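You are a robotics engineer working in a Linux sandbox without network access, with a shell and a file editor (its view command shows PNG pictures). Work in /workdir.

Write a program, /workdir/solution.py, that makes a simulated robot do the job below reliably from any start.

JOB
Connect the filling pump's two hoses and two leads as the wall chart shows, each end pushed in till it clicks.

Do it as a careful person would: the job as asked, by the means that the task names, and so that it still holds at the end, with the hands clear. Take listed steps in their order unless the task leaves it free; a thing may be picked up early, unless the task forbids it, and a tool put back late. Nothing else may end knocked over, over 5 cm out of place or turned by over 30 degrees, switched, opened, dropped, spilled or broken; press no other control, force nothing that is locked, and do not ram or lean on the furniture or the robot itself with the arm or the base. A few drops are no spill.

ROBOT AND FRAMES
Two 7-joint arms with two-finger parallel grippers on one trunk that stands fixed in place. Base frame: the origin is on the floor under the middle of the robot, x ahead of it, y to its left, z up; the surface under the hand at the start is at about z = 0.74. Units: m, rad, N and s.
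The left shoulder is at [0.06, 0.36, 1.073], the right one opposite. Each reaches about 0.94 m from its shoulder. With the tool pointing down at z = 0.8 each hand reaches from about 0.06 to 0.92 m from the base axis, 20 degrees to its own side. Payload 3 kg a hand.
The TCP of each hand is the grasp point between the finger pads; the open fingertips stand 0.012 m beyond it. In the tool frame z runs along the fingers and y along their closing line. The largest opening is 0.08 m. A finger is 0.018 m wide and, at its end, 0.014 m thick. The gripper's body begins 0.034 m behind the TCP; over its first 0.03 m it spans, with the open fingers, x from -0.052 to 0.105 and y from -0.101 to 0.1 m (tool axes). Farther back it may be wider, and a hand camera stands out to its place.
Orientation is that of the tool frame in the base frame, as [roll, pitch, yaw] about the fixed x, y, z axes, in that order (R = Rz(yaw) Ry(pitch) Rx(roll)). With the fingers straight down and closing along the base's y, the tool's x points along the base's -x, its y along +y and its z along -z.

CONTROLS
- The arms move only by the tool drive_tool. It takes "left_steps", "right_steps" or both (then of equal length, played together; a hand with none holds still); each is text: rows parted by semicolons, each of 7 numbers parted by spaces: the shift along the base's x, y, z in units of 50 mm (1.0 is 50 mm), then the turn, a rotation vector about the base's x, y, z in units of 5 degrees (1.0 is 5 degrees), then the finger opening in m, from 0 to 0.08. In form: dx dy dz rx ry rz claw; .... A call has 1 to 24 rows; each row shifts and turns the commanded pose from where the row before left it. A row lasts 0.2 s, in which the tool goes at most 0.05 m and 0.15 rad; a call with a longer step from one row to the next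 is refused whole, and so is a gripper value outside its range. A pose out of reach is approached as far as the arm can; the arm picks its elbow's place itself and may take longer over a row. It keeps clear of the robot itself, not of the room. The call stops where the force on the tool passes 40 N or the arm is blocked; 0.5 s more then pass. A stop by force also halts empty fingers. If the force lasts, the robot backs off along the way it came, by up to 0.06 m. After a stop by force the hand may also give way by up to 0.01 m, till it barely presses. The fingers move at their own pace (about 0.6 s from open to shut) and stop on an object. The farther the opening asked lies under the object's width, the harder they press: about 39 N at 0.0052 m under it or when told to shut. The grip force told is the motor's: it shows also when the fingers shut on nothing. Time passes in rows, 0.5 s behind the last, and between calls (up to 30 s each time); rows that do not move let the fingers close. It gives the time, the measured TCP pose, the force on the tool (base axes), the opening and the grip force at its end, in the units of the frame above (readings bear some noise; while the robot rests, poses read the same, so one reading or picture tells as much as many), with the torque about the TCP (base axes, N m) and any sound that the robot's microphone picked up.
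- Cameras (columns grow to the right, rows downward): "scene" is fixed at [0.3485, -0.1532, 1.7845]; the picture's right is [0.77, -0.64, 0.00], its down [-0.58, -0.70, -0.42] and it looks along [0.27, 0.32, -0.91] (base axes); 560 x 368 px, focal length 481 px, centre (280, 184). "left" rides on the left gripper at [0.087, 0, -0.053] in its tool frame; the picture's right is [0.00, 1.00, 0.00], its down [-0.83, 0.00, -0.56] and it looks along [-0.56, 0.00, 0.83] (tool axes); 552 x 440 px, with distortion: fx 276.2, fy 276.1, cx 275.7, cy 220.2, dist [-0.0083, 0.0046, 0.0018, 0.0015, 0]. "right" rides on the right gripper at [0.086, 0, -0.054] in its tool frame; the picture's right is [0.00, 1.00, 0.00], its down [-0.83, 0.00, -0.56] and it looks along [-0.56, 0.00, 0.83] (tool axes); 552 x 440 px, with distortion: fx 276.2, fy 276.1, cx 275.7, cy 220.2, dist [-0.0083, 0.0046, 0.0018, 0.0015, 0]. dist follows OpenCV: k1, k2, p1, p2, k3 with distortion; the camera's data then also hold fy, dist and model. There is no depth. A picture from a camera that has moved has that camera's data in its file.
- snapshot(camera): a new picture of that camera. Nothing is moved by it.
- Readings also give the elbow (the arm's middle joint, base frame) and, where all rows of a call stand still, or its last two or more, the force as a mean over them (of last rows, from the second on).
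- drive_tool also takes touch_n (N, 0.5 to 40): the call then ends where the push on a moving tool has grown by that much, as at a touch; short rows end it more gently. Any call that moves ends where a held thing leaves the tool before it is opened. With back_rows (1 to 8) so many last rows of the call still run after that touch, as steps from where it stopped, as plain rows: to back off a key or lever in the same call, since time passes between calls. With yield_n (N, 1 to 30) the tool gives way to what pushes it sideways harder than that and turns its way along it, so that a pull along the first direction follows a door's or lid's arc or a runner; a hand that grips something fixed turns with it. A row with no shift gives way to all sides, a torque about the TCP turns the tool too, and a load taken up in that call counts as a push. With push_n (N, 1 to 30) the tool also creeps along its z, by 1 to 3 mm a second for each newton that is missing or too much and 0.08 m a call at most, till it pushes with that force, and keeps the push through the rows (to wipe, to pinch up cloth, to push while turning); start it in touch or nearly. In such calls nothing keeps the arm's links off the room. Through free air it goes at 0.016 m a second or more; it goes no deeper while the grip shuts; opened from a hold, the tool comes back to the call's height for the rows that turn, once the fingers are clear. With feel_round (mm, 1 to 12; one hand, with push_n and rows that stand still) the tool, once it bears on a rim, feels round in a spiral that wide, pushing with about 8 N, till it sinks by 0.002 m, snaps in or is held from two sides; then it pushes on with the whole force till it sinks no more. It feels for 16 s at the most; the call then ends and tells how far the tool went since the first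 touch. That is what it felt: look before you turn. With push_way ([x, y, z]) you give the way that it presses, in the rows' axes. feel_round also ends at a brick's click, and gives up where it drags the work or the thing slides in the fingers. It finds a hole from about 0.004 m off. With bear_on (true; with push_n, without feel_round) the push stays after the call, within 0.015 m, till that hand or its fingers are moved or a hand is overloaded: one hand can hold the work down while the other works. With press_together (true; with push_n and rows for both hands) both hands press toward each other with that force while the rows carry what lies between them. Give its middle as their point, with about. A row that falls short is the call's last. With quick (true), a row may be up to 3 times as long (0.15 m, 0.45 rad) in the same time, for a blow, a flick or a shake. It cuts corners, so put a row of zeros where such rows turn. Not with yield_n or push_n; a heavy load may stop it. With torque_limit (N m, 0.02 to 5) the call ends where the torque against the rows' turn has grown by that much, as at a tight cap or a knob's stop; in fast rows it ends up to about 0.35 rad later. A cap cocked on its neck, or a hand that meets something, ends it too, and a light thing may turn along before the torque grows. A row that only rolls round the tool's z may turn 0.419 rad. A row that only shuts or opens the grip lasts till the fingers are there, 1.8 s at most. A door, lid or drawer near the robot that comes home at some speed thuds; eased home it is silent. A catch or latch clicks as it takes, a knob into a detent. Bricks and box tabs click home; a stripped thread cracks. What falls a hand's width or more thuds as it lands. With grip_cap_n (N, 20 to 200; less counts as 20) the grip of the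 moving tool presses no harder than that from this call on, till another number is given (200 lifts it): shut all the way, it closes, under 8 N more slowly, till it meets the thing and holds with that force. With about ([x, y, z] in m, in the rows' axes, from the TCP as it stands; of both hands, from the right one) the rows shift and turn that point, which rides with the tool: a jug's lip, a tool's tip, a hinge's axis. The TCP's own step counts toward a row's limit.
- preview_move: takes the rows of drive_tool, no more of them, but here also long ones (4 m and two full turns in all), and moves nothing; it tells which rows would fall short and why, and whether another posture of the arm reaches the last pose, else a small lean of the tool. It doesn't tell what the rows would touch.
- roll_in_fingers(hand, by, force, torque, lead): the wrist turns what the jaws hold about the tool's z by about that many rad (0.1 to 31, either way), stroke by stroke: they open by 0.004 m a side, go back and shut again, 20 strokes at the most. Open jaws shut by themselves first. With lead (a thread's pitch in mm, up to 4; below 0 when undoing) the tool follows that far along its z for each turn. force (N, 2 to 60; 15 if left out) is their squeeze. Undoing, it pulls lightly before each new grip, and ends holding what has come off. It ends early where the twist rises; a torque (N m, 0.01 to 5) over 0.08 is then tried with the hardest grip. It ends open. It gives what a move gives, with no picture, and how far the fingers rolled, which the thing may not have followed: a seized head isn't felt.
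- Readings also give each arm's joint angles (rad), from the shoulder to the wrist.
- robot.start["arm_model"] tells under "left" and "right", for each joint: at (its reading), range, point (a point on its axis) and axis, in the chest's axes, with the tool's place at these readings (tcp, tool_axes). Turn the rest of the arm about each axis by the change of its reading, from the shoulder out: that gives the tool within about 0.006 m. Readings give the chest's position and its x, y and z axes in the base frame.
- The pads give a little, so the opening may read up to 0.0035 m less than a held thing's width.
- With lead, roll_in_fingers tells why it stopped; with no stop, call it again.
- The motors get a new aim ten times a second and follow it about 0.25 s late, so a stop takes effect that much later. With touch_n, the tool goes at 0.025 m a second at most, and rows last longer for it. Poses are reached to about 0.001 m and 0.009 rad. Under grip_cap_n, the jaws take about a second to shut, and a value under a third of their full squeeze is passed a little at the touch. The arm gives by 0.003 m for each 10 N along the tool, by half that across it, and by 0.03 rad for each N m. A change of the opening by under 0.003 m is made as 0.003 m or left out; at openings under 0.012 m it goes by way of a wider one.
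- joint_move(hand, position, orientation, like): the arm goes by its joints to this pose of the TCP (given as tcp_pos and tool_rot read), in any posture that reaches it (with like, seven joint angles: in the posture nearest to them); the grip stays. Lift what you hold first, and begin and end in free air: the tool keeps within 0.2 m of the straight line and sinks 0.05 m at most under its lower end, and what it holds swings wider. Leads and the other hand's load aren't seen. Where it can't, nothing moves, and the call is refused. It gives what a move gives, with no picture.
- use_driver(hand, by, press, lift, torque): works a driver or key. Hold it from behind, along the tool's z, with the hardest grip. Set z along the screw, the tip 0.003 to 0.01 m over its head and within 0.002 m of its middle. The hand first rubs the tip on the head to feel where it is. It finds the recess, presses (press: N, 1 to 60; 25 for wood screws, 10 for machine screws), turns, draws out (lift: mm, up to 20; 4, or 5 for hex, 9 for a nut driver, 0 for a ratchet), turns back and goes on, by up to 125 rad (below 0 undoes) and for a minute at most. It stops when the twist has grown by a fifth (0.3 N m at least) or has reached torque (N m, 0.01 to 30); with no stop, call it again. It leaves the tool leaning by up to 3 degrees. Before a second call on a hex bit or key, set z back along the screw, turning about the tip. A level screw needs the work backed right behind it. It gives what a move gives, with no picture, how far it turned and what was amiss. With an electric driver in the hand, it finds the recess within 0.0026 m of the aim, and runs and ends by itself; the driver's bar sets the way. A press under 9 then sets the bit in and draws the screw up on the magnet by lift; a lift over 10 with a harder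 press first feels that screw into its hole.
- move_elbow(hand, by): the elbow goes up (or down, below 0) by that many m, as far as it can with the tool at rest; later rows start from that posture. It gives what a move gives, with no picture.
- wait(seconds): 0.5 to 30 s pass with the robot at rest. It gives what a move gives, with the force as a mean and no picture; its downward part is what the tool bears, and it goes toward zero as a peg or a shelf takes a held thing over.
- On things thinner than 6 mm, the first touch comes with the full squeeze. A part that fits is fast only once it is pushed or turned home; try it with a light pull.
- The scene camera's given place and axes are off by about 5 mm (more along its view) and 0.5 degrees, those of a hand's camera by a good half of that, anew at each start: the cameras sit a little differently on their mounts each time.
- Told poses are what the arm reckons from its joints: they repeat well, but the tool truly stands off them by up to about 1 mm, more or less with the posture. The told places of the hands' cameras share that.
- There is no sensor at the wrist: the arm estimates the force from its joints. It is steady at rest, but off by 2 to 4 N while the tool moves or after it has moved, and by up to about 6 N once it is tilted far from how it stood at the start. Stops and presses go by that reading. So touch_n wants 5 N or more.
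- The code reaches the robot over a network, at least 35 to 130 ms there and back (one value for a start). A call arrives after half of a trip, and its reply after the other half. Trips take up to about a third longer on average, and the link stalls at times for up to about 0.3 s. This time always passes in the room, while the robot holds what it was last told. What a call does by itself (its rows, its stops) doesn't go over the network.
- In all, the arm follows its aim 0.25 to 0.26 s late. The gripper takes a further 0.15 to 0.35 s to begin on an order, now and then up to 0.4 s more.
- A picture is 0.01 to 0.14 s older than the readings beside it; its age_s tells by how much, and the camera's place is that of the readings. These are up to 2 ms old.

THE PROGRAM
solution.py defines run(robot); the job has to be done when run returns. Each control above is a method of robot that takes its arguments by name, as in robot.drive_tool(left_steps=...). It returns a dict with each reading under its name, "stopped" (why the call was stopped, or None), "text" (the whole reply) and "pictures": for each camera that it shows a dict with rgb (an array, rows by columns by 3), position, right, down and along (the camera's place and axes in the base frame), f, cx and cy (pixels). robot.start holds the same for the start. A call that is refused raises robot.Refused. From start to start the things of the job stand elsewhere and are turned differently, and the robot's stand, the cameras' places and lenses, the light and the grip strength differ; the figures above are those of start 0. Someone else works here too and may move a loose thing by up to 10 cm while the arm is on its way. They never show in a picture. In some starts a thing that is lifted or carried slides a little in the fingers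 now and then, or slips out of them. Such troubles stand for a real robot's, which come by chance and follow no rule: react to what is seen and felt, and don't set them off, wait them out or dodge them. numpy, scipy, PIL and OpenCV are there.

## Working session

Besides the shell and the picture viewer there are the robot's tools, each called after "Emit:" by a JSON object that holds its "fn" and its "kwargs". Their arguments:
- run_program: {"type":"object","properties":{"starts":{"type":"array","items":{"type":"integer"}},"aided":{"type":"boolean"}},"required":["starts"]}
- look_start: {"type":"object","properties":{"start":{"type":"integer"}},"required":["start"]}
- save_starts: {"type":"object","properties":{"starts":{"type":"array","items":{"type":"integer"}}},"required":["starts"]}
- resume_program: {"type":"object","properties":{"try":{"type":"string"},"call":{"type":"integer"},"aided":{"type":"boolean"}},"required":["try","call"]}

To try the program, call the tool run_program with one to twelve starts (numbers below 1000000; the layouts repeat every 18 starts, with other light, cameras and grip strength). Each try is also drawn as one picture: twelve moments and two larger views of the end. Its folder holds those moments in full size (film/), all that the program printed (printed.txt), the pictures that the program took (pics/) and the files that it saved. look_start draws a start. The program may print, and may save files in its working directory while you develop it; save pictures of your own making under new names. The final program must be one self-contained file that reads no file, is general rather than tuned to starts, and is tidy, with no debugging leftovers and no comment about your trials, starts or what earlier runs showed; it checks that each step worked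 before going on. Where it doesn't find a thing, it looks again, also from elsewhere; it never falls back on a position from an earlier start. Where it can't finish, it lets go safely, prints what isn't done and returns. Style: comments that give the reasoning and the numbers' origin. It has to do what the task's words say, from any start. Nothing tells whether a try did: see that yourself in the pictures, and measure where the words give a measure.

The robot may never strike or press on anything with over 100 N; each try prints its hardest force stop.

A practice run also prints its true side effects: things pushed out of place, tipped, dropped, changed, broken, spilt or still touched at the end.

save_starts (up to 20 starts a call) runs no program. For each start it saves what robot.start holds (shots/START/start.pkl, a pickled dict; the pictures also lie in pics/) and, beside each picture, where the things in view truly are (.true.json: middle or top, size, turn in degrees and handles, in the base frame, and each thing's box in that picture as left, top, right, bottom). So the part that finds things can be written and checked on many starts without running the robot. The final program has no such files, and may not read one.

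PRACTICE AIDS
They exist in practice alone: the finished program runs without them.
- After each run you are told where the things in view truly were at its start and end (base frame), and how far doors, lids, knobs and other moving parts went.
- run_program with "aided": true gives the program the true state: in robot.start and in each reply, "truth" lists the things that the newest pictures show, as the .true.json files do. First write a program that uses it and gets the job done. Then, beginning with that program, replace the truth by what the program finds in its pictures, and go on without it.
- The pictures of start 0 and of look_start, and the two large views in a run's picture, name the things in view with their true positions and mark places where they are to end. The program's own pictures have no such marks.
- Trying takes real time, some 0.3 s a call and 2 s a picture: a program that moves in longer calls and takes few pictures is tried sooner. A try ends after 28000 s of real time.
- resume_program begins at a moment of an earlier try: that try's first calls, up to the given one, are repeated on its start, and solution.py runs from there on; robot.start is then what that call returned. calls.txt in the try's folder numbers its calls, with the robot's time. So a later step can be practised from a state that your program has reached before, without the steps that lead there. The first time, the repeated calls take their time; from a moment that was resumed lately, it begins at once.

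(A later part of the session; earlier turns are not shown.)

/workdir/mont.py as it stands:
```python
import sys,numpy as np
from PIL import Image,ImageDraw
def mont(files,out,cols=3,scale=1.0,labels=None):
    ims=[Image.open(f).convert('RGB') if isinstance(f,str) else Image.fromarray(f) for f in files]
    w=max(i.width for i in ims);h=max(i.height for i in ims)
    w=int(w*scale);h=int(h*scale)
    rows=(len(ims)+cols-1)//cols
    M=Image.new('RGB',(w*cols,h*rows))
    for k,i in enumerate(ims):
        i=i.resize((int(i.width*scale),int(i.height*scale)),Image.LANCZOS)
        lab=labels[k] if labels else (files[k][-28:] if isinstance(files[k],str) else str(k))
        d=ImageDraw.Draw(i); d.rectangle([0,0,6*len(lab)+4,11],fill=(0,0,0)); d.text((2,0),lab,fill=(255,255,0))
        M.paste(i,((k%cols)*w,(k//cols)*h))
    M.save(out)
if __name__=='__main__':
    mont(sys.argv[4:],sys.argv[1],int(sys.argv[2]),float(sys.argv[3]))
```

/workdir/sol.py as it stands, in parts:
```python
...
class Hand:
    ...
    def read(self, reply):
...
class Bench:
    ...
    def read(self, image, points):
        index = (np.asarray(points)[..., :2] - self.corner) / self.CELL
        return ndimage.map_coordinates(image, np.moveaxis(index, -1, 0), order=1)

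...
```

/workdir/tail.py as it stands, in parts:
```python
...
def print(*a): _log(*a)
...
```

View /workdir/v/d.png

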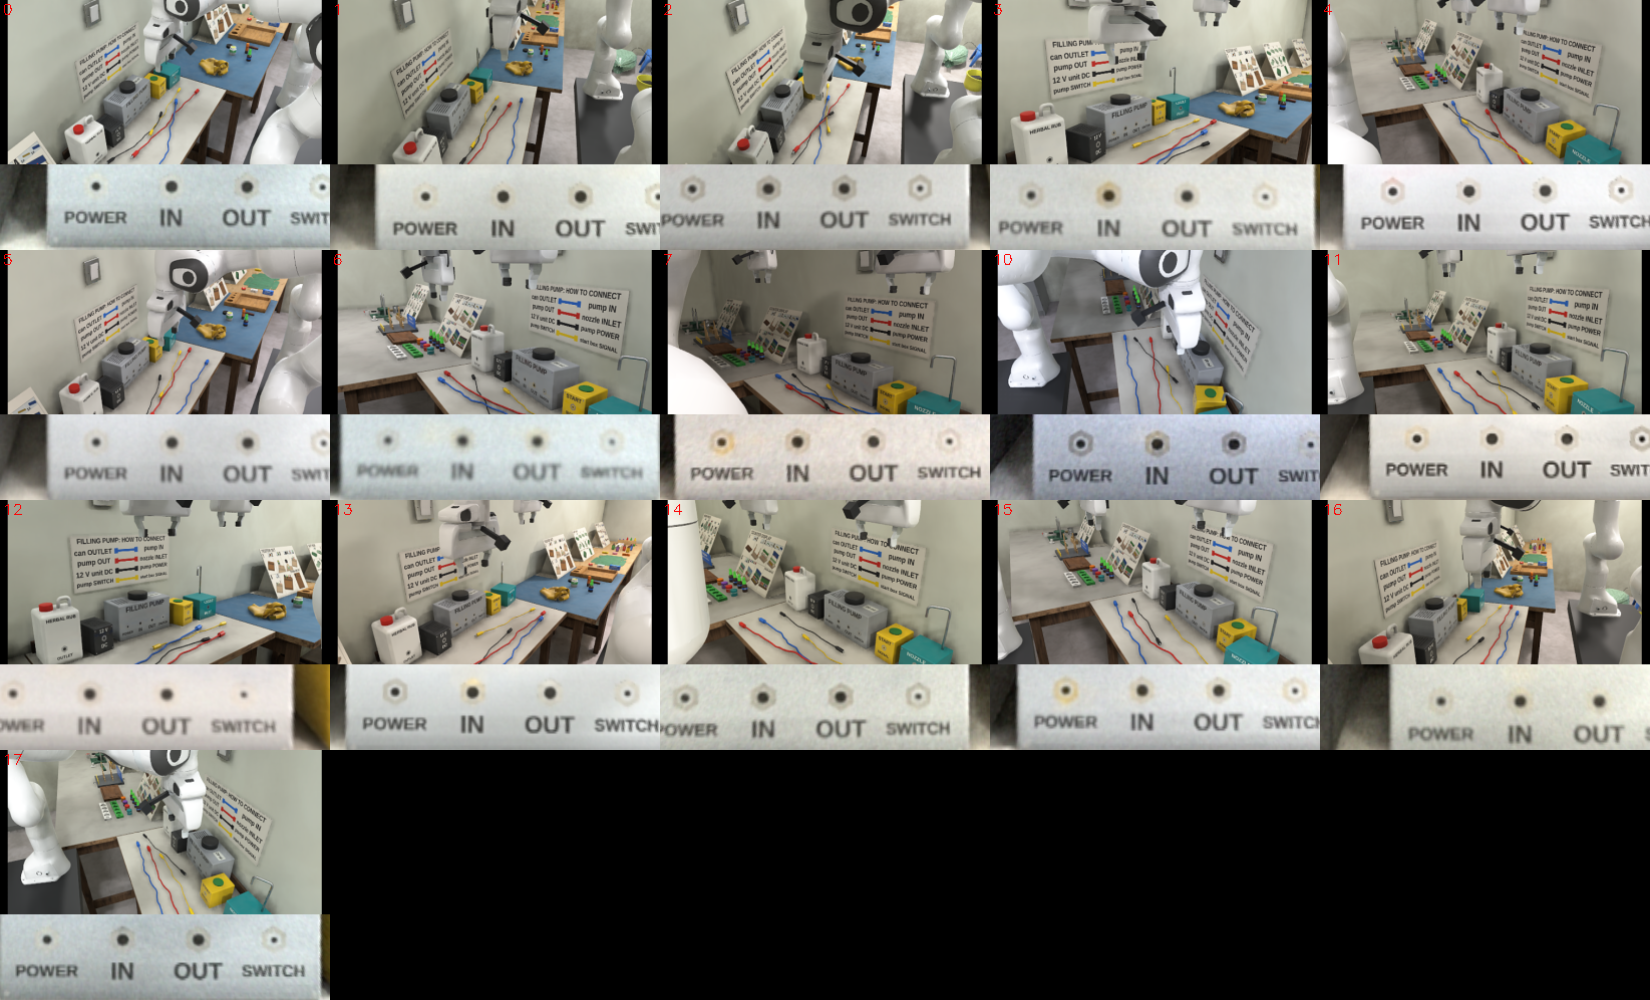

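```bash
cd /workdir && sed -n '150,156p' runs/029_start206/calls.txt | cut -c1-150; awk '/snapshot/{printf "%s ", $1}' runs/029_start206/calls.txt | cut -c1-700; ls runs/029_start206/pics/*.png | sed 's/.*\///' | sed -n '36,100p' | tr '\n' ' '
```

```text
150 249.6 s drive_tool
151 251.6 s drive_tool
152 252.3 s drive_tool
153 253.1 s drive_tool
154 253.9 s drive_tool
155 254.7 s drive_tool
156 256.7 s drive_tool
2 3 5 6 8 9 11 12 43 44 46 47 49 50 52 53 55 56 58 59 63 65 67 85 86 88 89 93 95 97 118 119 121 122 126 128 130 139 193 194 196 197 199 200 202 203 205 206 208 209 213 215 217 226 278 279 281 282 284 285 287 288 290 291 293 294 298 300 302 311 360 361 363 364 366 367 369 370 372 373 375 376 380 382 384 405 406 408 409 413 415 417 426 448 449 451 452 456 458 460 477 478 480 481 485 487 489 498 508 509 511 512 516 518 520 541 542 544 545 549 551 553 562 571 572 574 575 579 581 583 600 601 603 604 608 610 612 621 630 631 633 634 638 640 642 664 665 667 668 672 674 676 685 694 695 697 698 702 704 706 723 724 726 727 731 733 735 744 755 756 758 759 763 765 767 787 788 790 791 795 797 799 808 824 
150_left.png 151_right.png 156_left.png 158_left.png 160_left.png 170_left.png 229_left.png 230_right.png 232_left.png 233_right.png 235_left.png 236_right.png 239_left.png 240_right.png 242_left.png 243_right.png 245_left.png 246_right.png 251_left.png 253_left.png 255_left.png 265_left.png 320_left.png 321_right.png 323_left.png 324_right.png 326_left.png 327_right.png 329_left.png 330_right.png 332_left.png 333_right.png 335_left.png 336_right.png 341_left.png 343_left.png 345_left.png 354_left.png 406_left.png 407_right.png 409_left.png 410_right.png 412_left.png 413_right.png 415_left.png 416_right.png 418_left.png 419_right.png 421_left.png 422_right.png 427_right.png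 429_right.png 431_right.png 453_left.png 454_right.png 456_left.png 457_right.png 462_right.png 464_right.png 466_right.png 475_right.png 498_left.png 499_right.png 501_left.png 502_right.png 
```

```bash
cd /workdir && P=runs/029_start206/pics; python3 mont.py v/d.png 4 0.7 $P/150_left.png $P/156_left.png $P/160_left.png $P/170_left.png $P/245_left.png $P/251_left.png $P/255_left.png $P/265_left.png $P/335_left.png $P/341_left.png $P/345_left.png $P/354_left.png
```

```text
(no output)
```

View /workdir/v/d.png

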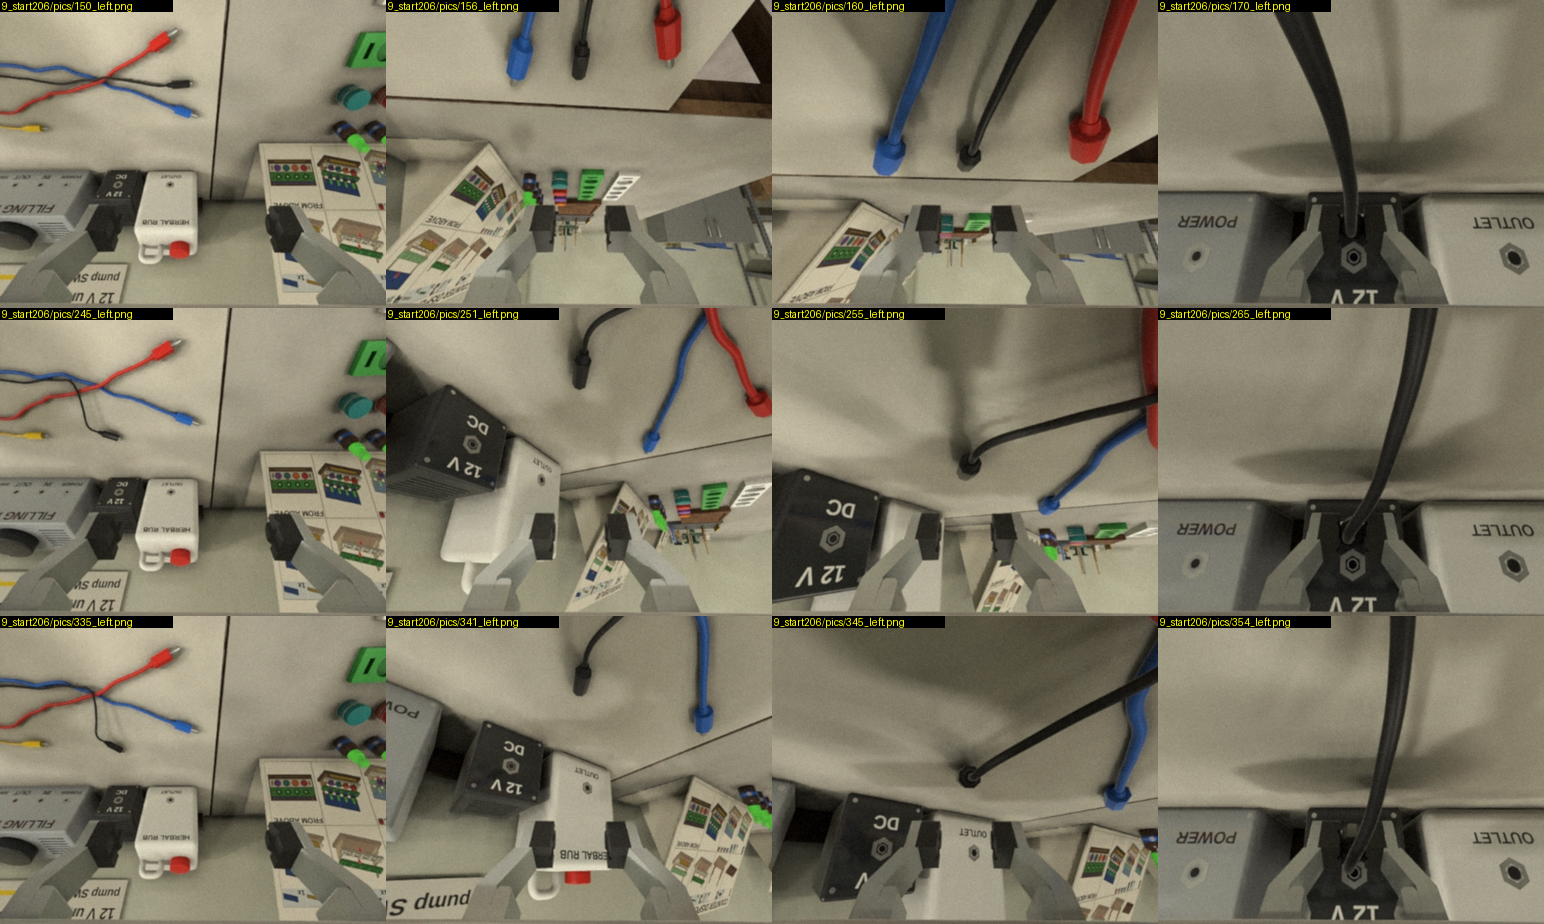

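```bash
cd /workdir && cat > t56.py <<'E'
import glob,re,collections,numpy as np
R=[]
for f in sorted(glob.glob('runs/02[4-8]*/dev.txt')+glob.glob('runs/01[2-5]*/dev.txt')):
    if 'start89' in f: continue
    for blk in re.split(r'survey \d+\n',open(f).read()):
        m=re.search(r'(\w+) (?:lead|hose): taking a plug to (.*)',blk); g=re.search(r'grasp .* fit (\S+) .*-> (\d+) z (\d+)',blk)
        if m and g: R.append((m.group(1),int(g.group(2)),'clicked into' in blk,'pump' in m.group(2),f[5:16],float(g.group(1))))
for c in('black','yellow','blue','red'):
    o=[]
    for lo,hi in((0,76),(76,81),(81,86),(86,94),(94,180)):
        s=[r for r in R if r[0]==c and lo<=r[1]<hi]; o.append('%d-%d: %d/%d'%(lo,hi,sum(r[2] for r in s),len(s)))
    print(c,o)
print([(r[0],r[1],r[3],r[4],r[5]) for r in R if not r[2]])
E
python3 t56.py
```

```text
black ['0-76: 0/1', '76-81: 1/1', '81-86: 14/15', '86-94: 85/92', '94-180: 0/1']
yellow ['0-76: 0/0', '76-81: 0/1', '81-86: 8/10', '86-94: 86/89', '94-180: 0/0']
blue ['0-76: 0/0', '76-81: 0/0', '81-86: 0/0', '86-94: 89/98', '94-180: 0/0']
red ['0-76: 0/0', '76-81: 0/0', '81-86: 0/0', '86-94: 83/118', '94-180: 2/2']
[('black', 91, False, '012_start36', 0.73), ('red', 91, False, '012_start36', 0.66), ('blue', 91, False, '012_start36', 0.82), ('red', 90, True, '012_start36', 0.76), ('yellow', 85, True, '012_start37', 0.81), ('red', 91, True, '012_start37', 0.83), ('yellow', 79, False, '013_start56', 0.57), ('red', 93, True, '013_start60', 0.76), ('black', 97, True, '014_start54', 0.65), ('red', 90, True, '014_start54', 0.77), ('blue', 91, False, '014_start54', 0.73), ('blue', 91, False, '014_start54', 0.77), ('blue', 91, False, '014_start54', 0.8), ('blue', 90, False, '014_start54', 0.82), ('blue', 90, True, '014_start54', 0.79), ('blue', 90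, True, '014_start54', 0.85), ('black', 83, False, '014_start56', 0.51), ('yellow', 90, True, '014_start60', 0.88), ('yellow', 90, True, '014_start60', 0.87), ('yellow', 90, True, '014_start60', 0.88), ('blue', 90, False, '014_start60', 0.75), ('red', 91, False, '014_start60', 0.85), ('red', 91, True, '014_start61', 0.7), ('yellow', 82, False, '015_start55', 0.77), ('blue', 90, True, '015_start60', 0.87), ('black', 90, True, '024_start55', 0.6), ('black', 90, True, '024_start55', 0.63), ('black', 93, True, '024_start55', 0.6), ('red', 91, True, '024_start55', 0.82), ('red', 90, True, '024_start62', 0.78), ('black', 90, True, '025_start55', 0.68), ('black', 90, True, '025_start55', 0.72), ('black', 90, True, '025_start55', 0.66), ('red', 90, False, '025_start55', 0.68), ('red', 90, False, '025_start55', 0.8), ('red', 90, False, '025_start55', 0.8), ('red', 90, False, '025_start55', 0.78), ('red', 90, False, '025_start55', 0.79), ('red', 90, False, '025_start55', 0.78), ('red', 91, False, '025_start55', 0.77), ('red', 90, False, '025_start55', 0.79), ('red', 90, False, '025_start55', 0.79), ('red', 90, False, '025_start55', 0.79), ('red', 90, False, '025_start55', 0.78), ('red', 90, False, '025_start55', 0.79), ('red', 90, False, '025_start55', 0.8), ('red', 91, False, '025_start55', 0.79), ('red', 90, False, '025_start55', 0.79), ('red', 90, False, '025_start55', 0.8), ('red', 91, False, '025_start55', 0.77), ('red', 90, False, '025_start55', 0.79), ('red', 90, False, '025_start55', 0.79), ('red', 90, False, '025_start55', 0.79), ('red', 90, False, '025_start55', 0.79), ('red', 91, False, '025_start55', 0.79), ('red', 91, False, '025_start55', 0.79), ('red', 91, False, '025_start55', 0.79), ('red', 91, False, '025_start55', 0.79), ('red', 91, False, '025_start55', 0.78),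 ('black', 74, False, '027_start85', 0.64)]
```

```bash
cd /workdir && cmp sol.py solution.py && cmp sol.py parts/sol_v7.py && echo same && wc -l solution.py && awk 'length>130 {print FILENAME": "FNR": "length}' solution.py
```

```text
same
1527 solution.py
solution.py: 691: 131
solution.py: 1182: 131
solution.py: 1211: 142
solution.py: 1237: 133
solution.py: 1267: 138
solution.py: 1410: 133
```

```bash
cd /workdir && sed -n 1,420p solution.py
```

```text
"""Connect the filling pump's two hoses and two leads as the wall chart shows.

1. The devices slide at 4 to 7 N while a plug needs 15 to 20 N, so each device is first slid square
   against the rail behind it.
2. The bench is surveyed with the hand cameras before every step. A cord that lies under another is
   lifted clear and laid down straight; a plug that lies too near the devices is moved to a free spot.
3. A free plug is taken from behind, sighted on its socket and pushed in, rocking if need be, till
   it clicks.
4. Devices that stood far from the rail are drawn forward again by their plugs.
5. A last look must find no socket open; if it does, the work goes on from step 2.

Units: m, rad, N; all places are in the base frame, with the devices' faces looking along -x.
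"""
from dataclasses import dataclass, field, replace
from itertools import islice, product

import cv2
import numpy as np
from scipy import ndimage, sparse
from scipy.optimize import least_squares
from scipy.sparse.csgraph import dijkstra
from scipy.spatial.transform import Rotation

X, Y, Z = np.eye(3)
CIRCLE = np.array([[0, np.cos(a), np.sin(a)] for a in np.arange(12) * np.pi / 6])      # round the x axis

# ---------------------------------------------------------------- the things of the job

BENCH_Z = 0.740
BENCH_DEPTH = 0.32              # from its front edge to the faces of devices that stand at the rail
BENCH_HALF_WIDTH = 0.408        # to either side of the devices' middle, just inside its black edges
SOCKET_Z = BENCH_Z + 0.050      # all eight sockets are at this height
PORT_PITCH = 0.058              # between the pump's sockets
BODY = 0.030                    # length of every plug's eight-sided body
TURN_ROOM = 0.125               # from the faces: the hand (0.117 to the camera's end) can swing round here


@dataclass(eq=False)
class Device:
    name: str
    face_colour: str
    tall: bool                  # the pump and the can reach above the palm's edge, the others don't
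    ports: tuple                # from the robot's left to its right
    sockets: list = field(default_factory=list)
    stood_at: np.ndarray = None     # the middle of its face before the robot slid it

    @property
    def middle(self):
        return np.mean([socket.place for socket in self.sockets], 0)


@dataclass(eq=False)
class Socket:
    name: str
    device: Device
    place: np.ndarray = None
    cord: "Cord" = None
    taken: bool = False


@dataclass(eq=False)
class Cord:
    name: str
    colour: str
    ends: tuple                 # the sockets that it joins, the pump's last
    side: int                   # 1 if it serves a device to the pump's left, -1 if to its right
    radius: float               # of the plug's body, across its flats
    pin: float
    length: float               # between the two bodies
    level: float                # its colour's strength in `likeness`, as measured on a plug
    sockets: list = field(default_factory=list)
    lifts: int = 0
    snags: int = 0
    misses: int = 0
    spots: list = field(default_factory=list)       # where its plugs have been laid so far

    @property
    def is_hose(self):
        return "hose" in self.name

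    @property
    def open_sockets(self):
        return [socket for socket in self.sockets if not socket.taken]

    @property
    def anchor(self):
        """The socket that it already hangs from, if any."""
        return next((socket for socket in self.sockets if socket.taken), None)


def wall_chart():
    """The devices from left to right, and the cords with the sockets that the chart gives them."""
    devices = [Device("can", "grey", True, ("OUTLET",)),
               Device("12 V unit", "black", False, ("DC",)),
               Device("pump", "grey", True, ("POWER", "IN", "OUT", "SWITCH")),
               Device("start box", "yellow", False, ("SIGNAL",)),
               Device("nozzle", "teal", False, ("INLET",))]
    cords = [Cord("black lead", "black", ("12 V unit DC", "pump POWER"), 1, 0.0060, 0.010, 0.34, 1.0),
             Cord("yellow lead", "yellow", ("start box SIGNAL", "pump SWITCH"), -1, 0.0060, 0.014, 0.34, 0.8),
             Cord("blue hose", "blue", ("can OUTLET", "pump IN"), 1, 0.0079, 0.016, 0.52, 1.0),
             Cord("red hose", "red", ("nozzle INLET", "pump OUT"), -1, 0.0079, 0.016, 0.52, 0.9)]
    for device in devices:
        device.sockets = [Socket(f"{device.name} {port}", device) for port in device.ports]
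    by_name = {socket.name: socket for device in devices for socket in device.sockets}
    for cord in cords:
        cord.sockets = [by_name[name] for name in cord.ends]
        for socket in cord.sockets:
            socket.cord = cord
    return devices, cords


class GiveUp(Exception):
    """The job can't be taken further."""


# ---------------------------------------------------------------- geometry of the hand

# A plug is held with the fingers leaning 30 degrees toward its pin. Leaning less, the box on the
# gripper's front would meet the device before the plug is home; leaning more, the camera, which
# trails over the cord, would meet the bench before the fingertips do.
TILT = np.radians(30)
GRIP_BACK = 0.027               # of the TCP behind the body's front; that box reaches 0.0225 ahead

# The parts of a hand as boxes (lowest corner, highest corner) in the tool frame.
HAND_PARTS = np.array([[[-0.009, -0.050, -0.034], [0.009, 0.050, 0.000]],      # fingers
                       [[-0.018, -0.101, -0.105], [0.018, 0.101, -0.034]],     # palm
                       [[-0.052, -0.017, -0.078], [-0.018, 0.017, -0.045]],    # box on its front
                       [[0.018, -0.013, -0.080], [0.106, 0.013, -0.049]],      # camera
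                       [[-0.050, -0.050, -0.210], [0.050, 0.050, -0.105]]])    # wrist
HAND_CORNERS = np.array([corner for part in HAND_PARTS for corner in product(*part.T)])


def heading(yaw):
    return np.stack([np.cos(yaw), np.sin(yaw), np.zeros_like(yaw)], -1)


def wrap(angle):
    return (angle + np.pi) % (2 * np.pi) - np.pi


def attitude(yaw, tilt):
    """The tool's axes with the fingers leaning by `tilt` toward `yaw` and the camera behind them."""
    return Rotation.from_euler("ZY", [yaw, -tilt]).as_matrix() @ np.diag([-1.0, 1.0, -1.0])


def turn_between(first, second):
    return Rotation.from_matrix(second @ first.T).as_rotvec()


def tip_depth(tilt):
    """How far the lowest edge of a fingertip (0.012 beyond the TCP, 0.018 wide) is below the TCP."""
    return 0.012 * np.cos(tilt) + 0.009 * np.sin(tilt)


def distance_to_hand(points, position, rotation):
    local = ((points - position) @ rotation)[:, None]
    outside = np.maximum(np.maximum(HAND_PARTS[:, 0] - local, local - HAND_PARTS[:, 1]), 0)
    return np.linalg.norm(outside, axis=-1).min(initial=np.inf)


class Arm:
    """One arm's joint model. It foretells whether a run of poses keeps clear of the joints' ends."""

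    def __init__(self, start, name):
        model = start["arm_model"][name]
        chest, axes = np.array(start["chest position"]), np.array(start["chest axes"])
        self.rest = np.array(model["at"])
        self.low, self.high = np.array(model["range"]).T
        self.points = chest + np.array(model["point"]) @ axes
        self.axes = np.array(model["axis"]) @ axes
        self.axes /= np.linalg.norm(self.axes, axis=1, keepdims=True)
        self.tcp = chest + np.array(model["tcp"]) @ axes
        self.tool = (np.array(model["tool_axes"]) @ axes).T

    def forward(self, joints):
        """The TCP's position and rotation, and the Jacobian."""
        turns = Rotation.from_rotvec(self.axes * (joints - self.rest)[:, None]).as_matrix()
        rotation, shift, points, axes = np.eye(3), np.zeros(3), [], []
        for point, axis, turn in zip(self.points, self.axes, turns):
            points.append(rotation @ point + shift)
            axes.append(rotation @ axis)
            rotation = rotation @ turn
            shift = points[-1] - rotation @ point
        position = rotation @ self.tcp + shift
        jacobian = np.hstack([np.cross(axes, position - np.array(points)), axes]).T
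        return position, rotation @ self.tool, jacobian

    def solve(self, pose, joints, rounds=15):
        """Joints for the pose by least joint motion, which is how the arm itself follows rows; or None."""
        for _ in range(rounds):
            position, rotation, jacobian = self.forward(joints)
            error = np.append(pose[0] - position, turn_between(rotation, pose[1]))
            if np.linalg.norm(error) < 5e-4:
                return joints
            step = jacobian.T @ np.linalg.solve(jacobian @ jacobian.T + 1e-4 * np.eye(6), error)
            joints = joints + step * min(1, 0.3 / np.abs(step).max())
        return None

    def room(self, joints):
        """The least angle left to any joint's end."""
        return np.minimum(joints - self.low, self.high - joints).min()

    def follow(self, joints, poses):
        """(least room, last joints) on straight ways through the poses; (-1, None) if they are out of reach."""
        least, here = self.room(joints), self.forward(joints)[:2]
        for there in poses:
            shift, turn = there[0] - here[0], turn_between(here[1], there[1])
            count = int(max(np.linalg.norm(shift) / 0.04, np.linalg.norm(turn) / 0.12)) + 1
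            for part in np.arange(1, count + 1) / count:
                moved = self.solve((here[0] + part * shift, Rotation.from_rotvec(part * turn).as_matrix() @ here[1]), joints)
                if moved is None or self.room(moved) < 0:
                    return -1, None
                # Where a short step swings a joint far, the real arm may well go round the other way.
                least = min(least, self.room(moved), 0.55 - np.abs(moved - joints).max())
                joints = moved
            here = there
        return least, joints

    def postures(self, pose):
        """The joints for one pose, with the elbow swung round in steps to either side."""
        seeds = (np.array([0.3, 0.5, 0, 2.1, 0, 0.9, roll]) for roll in (0, -1.5, 1.5))
        first = next((joints for joints in (self.solve(pose, seed, 50) for seed in seeds) if joints is not None), None)
        found = [] if first is None else [first]
        for way in (1, -1) if found else ():
            joints, swing = first, way * np.linalg.svd(self.forward(first)[2])[2][-1]
            for _ in range(10):
                joints = self.solve(pose, joints + 0.4 * swing)
                if joints is None:
                    break
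                found.append(joints)
                free = np.linalg.svd(self.forward(joints)[2])[2][-1]       # the motion that leaves the tool at rest
                swing = free * np.sign(free @ swing)
        middle = (self.low + self.high) / 2
        return [middle + wrap(joints - middle) for joints in found]

    def posture(self, poses):
        """(room, joints) of the posture at the first pose from which the others are best reached."""
        # The arm is most cramped where the hand is lowest, so the elbow's place is chosen there.
        lowest = int(np.argmin([pose[0][2] for pose in poses]))
        best = 0, None
        for joints in sorted(self.postures(poses[lowest]), key=lambda joints: abs(joints[2])):
            if self.room(joints) > best[0]:
                room = self.follow(joints, poses[lowest + 1:])[0]
                before, first = self.follow(joints, poses[:lowest][::-1]) if room > best[0] else (-1, None)
                best = max(best, (min(room, before), first), key=lambda choice: choice[0])
            if best[0] > 0.25:
                break
        return best


# ---------------------------------------------------------------- moving

class Hand:
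    """One hand: its latest readings, its moves and its camera."""

    def __init__(self, robot, name):
        self.robot, self.name = robot, name
        self.side = 1 if name == "left" else -1
        self.arm = Arm(robot.start, name)
        self.opening = 0.08
        self.lens_offset = np.zeros(3)
        self.pops = 0           # how often a plug was heard to come out during its moves
        self.read(robot.start)

    def read(self, reply):
        self.position = np.array(reply[self.name + "_tcp_pos"])
        self.rotation = Rotation.from_euler("xyz", reply[self.name + "_tool_rot"]).as_matrix()
        self.joints = np.array(reply[self.name + "_joint angles"])
        self.gap = reply[self.name + "_finger_gap"]
        self.force = np.array(reply[self.name + "_ft_force"])
        self.stopped = bool(reply.get("stopped"))
        heard = " ".join(line for line in reply.get("text", "").splitlines() if line.startswith("heard"))
        self.clicked = "snap" in heard or "click" in heard
        self.pops += "pop" in heard

    def shift(self, shift, turn=np.zeros(3), step=0.045, **options):
        """Go straight by `shift`, `step` a row."""
        drive({self: (shift, turn)}, step, **options)

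    def move(self, position, rotation=None, **options):
        turn = np.zeros(3) if rotation is None else turn_between(self.rotation, rotation)
        self.shift(position - self.position, turn, **options)

    def is_at(self, position, tolerance=0.005):
        return np.linalg.norm(self.position - position) < tolerance

    def settle(self, position, rotation):
        """Poses are reached to about 1 mm; a second and third go takes most of that away."""
        for _ in range(3):
            self.move(position, rotation, step=0.01)
            if np.abs(self.position - position)[1:].max() < 0.0004:
                break

    def jump(self, pose, joints):
        """Go to a pose in free air: by the joints, to arrive in the given posture, or failing that straight."""
        if joints is not None:
            try:
                turn = Rotation.from_matrix(pose[1]).as_euler("xyz")
                return self.read(self.robot.joint_move(hand=self.name, position=pose[0].tolist(),
                                                       orientation=turn.tolist(), like=joints.tolist()))
            except self.robot.Refused:
                pass
        self.move(*pose)

    def enter(self, poses):
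        """Go to the first pose, high over the bench, in a posture that suits the others."""
        room = self.arm.follow(self.joints, poses)[0]
        better, joints = self.arm.posture(poses) if room < 0.2 else (room, None)
        self.jump(poses[0], joints if better > room else None)

    def make_sure(self, pose):
        """A cramped arm falls short of a pose even in free air; in another posture it gets there."""
        if not self.is_at(pose[0], 0.01) and self.position[2] > HIGH - 0.06:
            self.jump(pose, self.arm.posture([pose])[1])

    def rock(self, pivot, force):
        """Keep pushing along x and swing about the pivot, till a click is heard. Returns whether one was.

        A plug only passes its catch within about 2 degrees of the socket's line. Lowering the wrist
        levels one whose rear is high; one whose rear is low meets the hole's wall, turns in the
        fingers and comes level on the way back. Raising the wrist, the hand would meet the device."""
        for turn in np.radians([-3 * Y, -3 * Y, -4 * Y, 4 * Y, 3 * Y, 3 * Y, 3 * Z, -3 * Z, -3 * Z, 3 * Z]):
            self.shift(np.zeros(3), turn, turn_step=0.009, about=(pivot - self.position).tolist(),
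                       push_n=force, push_way=X.tolist())
            if self.clicked or self.stopped:
                break
        return self.clicked

    def set_fingers(self, opening):
        self.opening = opening
        self.shift(np.zeros(3), rest=3)

    def look(self):
        return View(self.robot.snapshot(camera=self.name)["pictures"][self.name], self.lens_offset)


def row_text(shift, turn, opening):
    return " ".join(f"{value:.5f}" for value in (*shift / 0.05, *np.degrees(turn) / 5, opening))


def drive(ways, step=0.045, turn_step=0.13, rest=0, smooth=False, **options):
    """Take each hand straight by its (shift, turn), all together."""
    count = int(max(max(np.linalg.norm(shift) / step, np.linalg.norm(turn) / turn_step) for shift, turn in ways.values())) + 1
    shares = np.ones(count)
    if smooth:      # a hanging cord swings in about 1.3 s; it stays still if the speed rises and falls more slowly
        count = max(int(1.6 * count) + 1, 20 if next(iter(ways)).position[2] > HIGH else 0)
        shares = np.sin((np.arange(count) + 0.5) * np.pi / count)
    shares = np.append(shares / shares.sum(), np.zeros(rest))
    for first in range(0, len(shares), 24):
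        rows = {hand.name + "_steps": ";".join(row_text(share * shift, share * turn, hand.opening)
                                               for share in shares[first:first + 24])
                for hand, (shift, turn) in ways.items()}
        reply = next(iter(ways)).robot.drive_tool(**rows, **options)
        for hand in ways:
            hand.read(reply)
        if reply["stopped"] or any(hand.clicked for hand in ways):
            break


# ---------------------------------------------------------------- seeing

class View:
    """A hand camera's picture, with the camera's place corrected by `offset` (in its own axes)."""

    def __init__(self, picture, offset):
        self.rgb = picture["rgb"].astype(np.float32)
        self.axes = np.array([picture["right"], picture["down"], picture["along"]], float)
        self.origin = np.array(picture["position"], float) + offset @ self.axes
        self.focal = np.array([picture["f"], picture.get("fy", picture["f"])])
        self.centre = np.array([picture["cx"], picture["cy"]])
        self.dist = np.array(picture.get("dist", np.zeros(5)), float)
        # In the logarithm, a contrast is the same in bright and in dim light.
        self.log_grey = np.log(cv2.GaussianBlur(self.rgb.mean(2), (0, 0), 0.7) + 4)

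    def project(self, points):
        """Pixel (column, row) of each point; points behind the camera fall outside the picture."""
        local = (np.asarray(points) - self.origin) @ self.axes.T
        x, y = np.moveaxis(local[..., :2] / np.maximum(local[..., 2:], 1e-3), -1, 0).clip(-2, 2)
        k1, k2, p1, p2, k3 = self.dist
        r = x * x + y * y
        s = 1 + r * (k1 + r * (k2 + r * k3))
        bent = [x * s + 2 * p1 * x * y + p2 * (r + 2 * x * x), y * s + p1 * (r + 2 * y * y) + 2 * p2 * x * y]
        return np.stack(bent, -1) * self.focal + self.centre

    def sample(self, image, points):
        """The image's values at a two-dimensional array of points in the room."""
        uv = self.project(points).astype(np.float32)
        return cv2.remap(image, uv[..., 0], uv[..., 1], cv2.INTER_LINEAR, borderMode=cv2.BORDER_REPLICATE)

    def pixel_size(self, point):
        return (point - self.origin) @ self.axes[2] / self.focal[0]

    def shows(self, points):
        """Whether the points are in the part of the picture that the hand's own fingers leave free."""
        u, v = np.moveaxis(self.project(points), -1, 0)
        return (u > 3) & (u < self.rgb.shape[1] - 4) & (v > 3) & (v < PAD_ROW - 16)


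def lattice(xs, ys, zs):
    """A two-dimensional array of points; one of the three coordinates is a single number."""
    return np.squeeze(np.stack(np.meshgrid(xs, ys, zs, indexing="ij"), -1))


# A camera that sits exactly as told shows the outer tip corners of the wide-open pads in this row
# and this far apart (px), at this depth (m).
PAD_ROW, PAD_SPAN, PAD_DEPTH = 301.5, 281.0, 0.098


def pad_corner(grey, outward):
    """Pixel of the outer corner at the tip of one black finger pad."""
    steps = np.arange(5.0, 23.0)
    # Points on the tip edge and on the slanting outer edge, each with the way out of the pad.
    edges = [(np.outer(steps, [-outward, 0]), np.array([0, -1.0])),
             (np.outer(steps + 5, [0.53 * outward, 1]), np.array([outward, 0.0]))]

    def brightness(corner, edge, out):
        uv = corner[..., None, :] + edge[0] + np.asarray(out)[..., None, None] * edge[1]
        return ndimage.map_coordinates(grey, [uv[..., 1], uv[..., 0]], order=1).mean(-1)

    span = np.arange(-24.0, 25.0)
```

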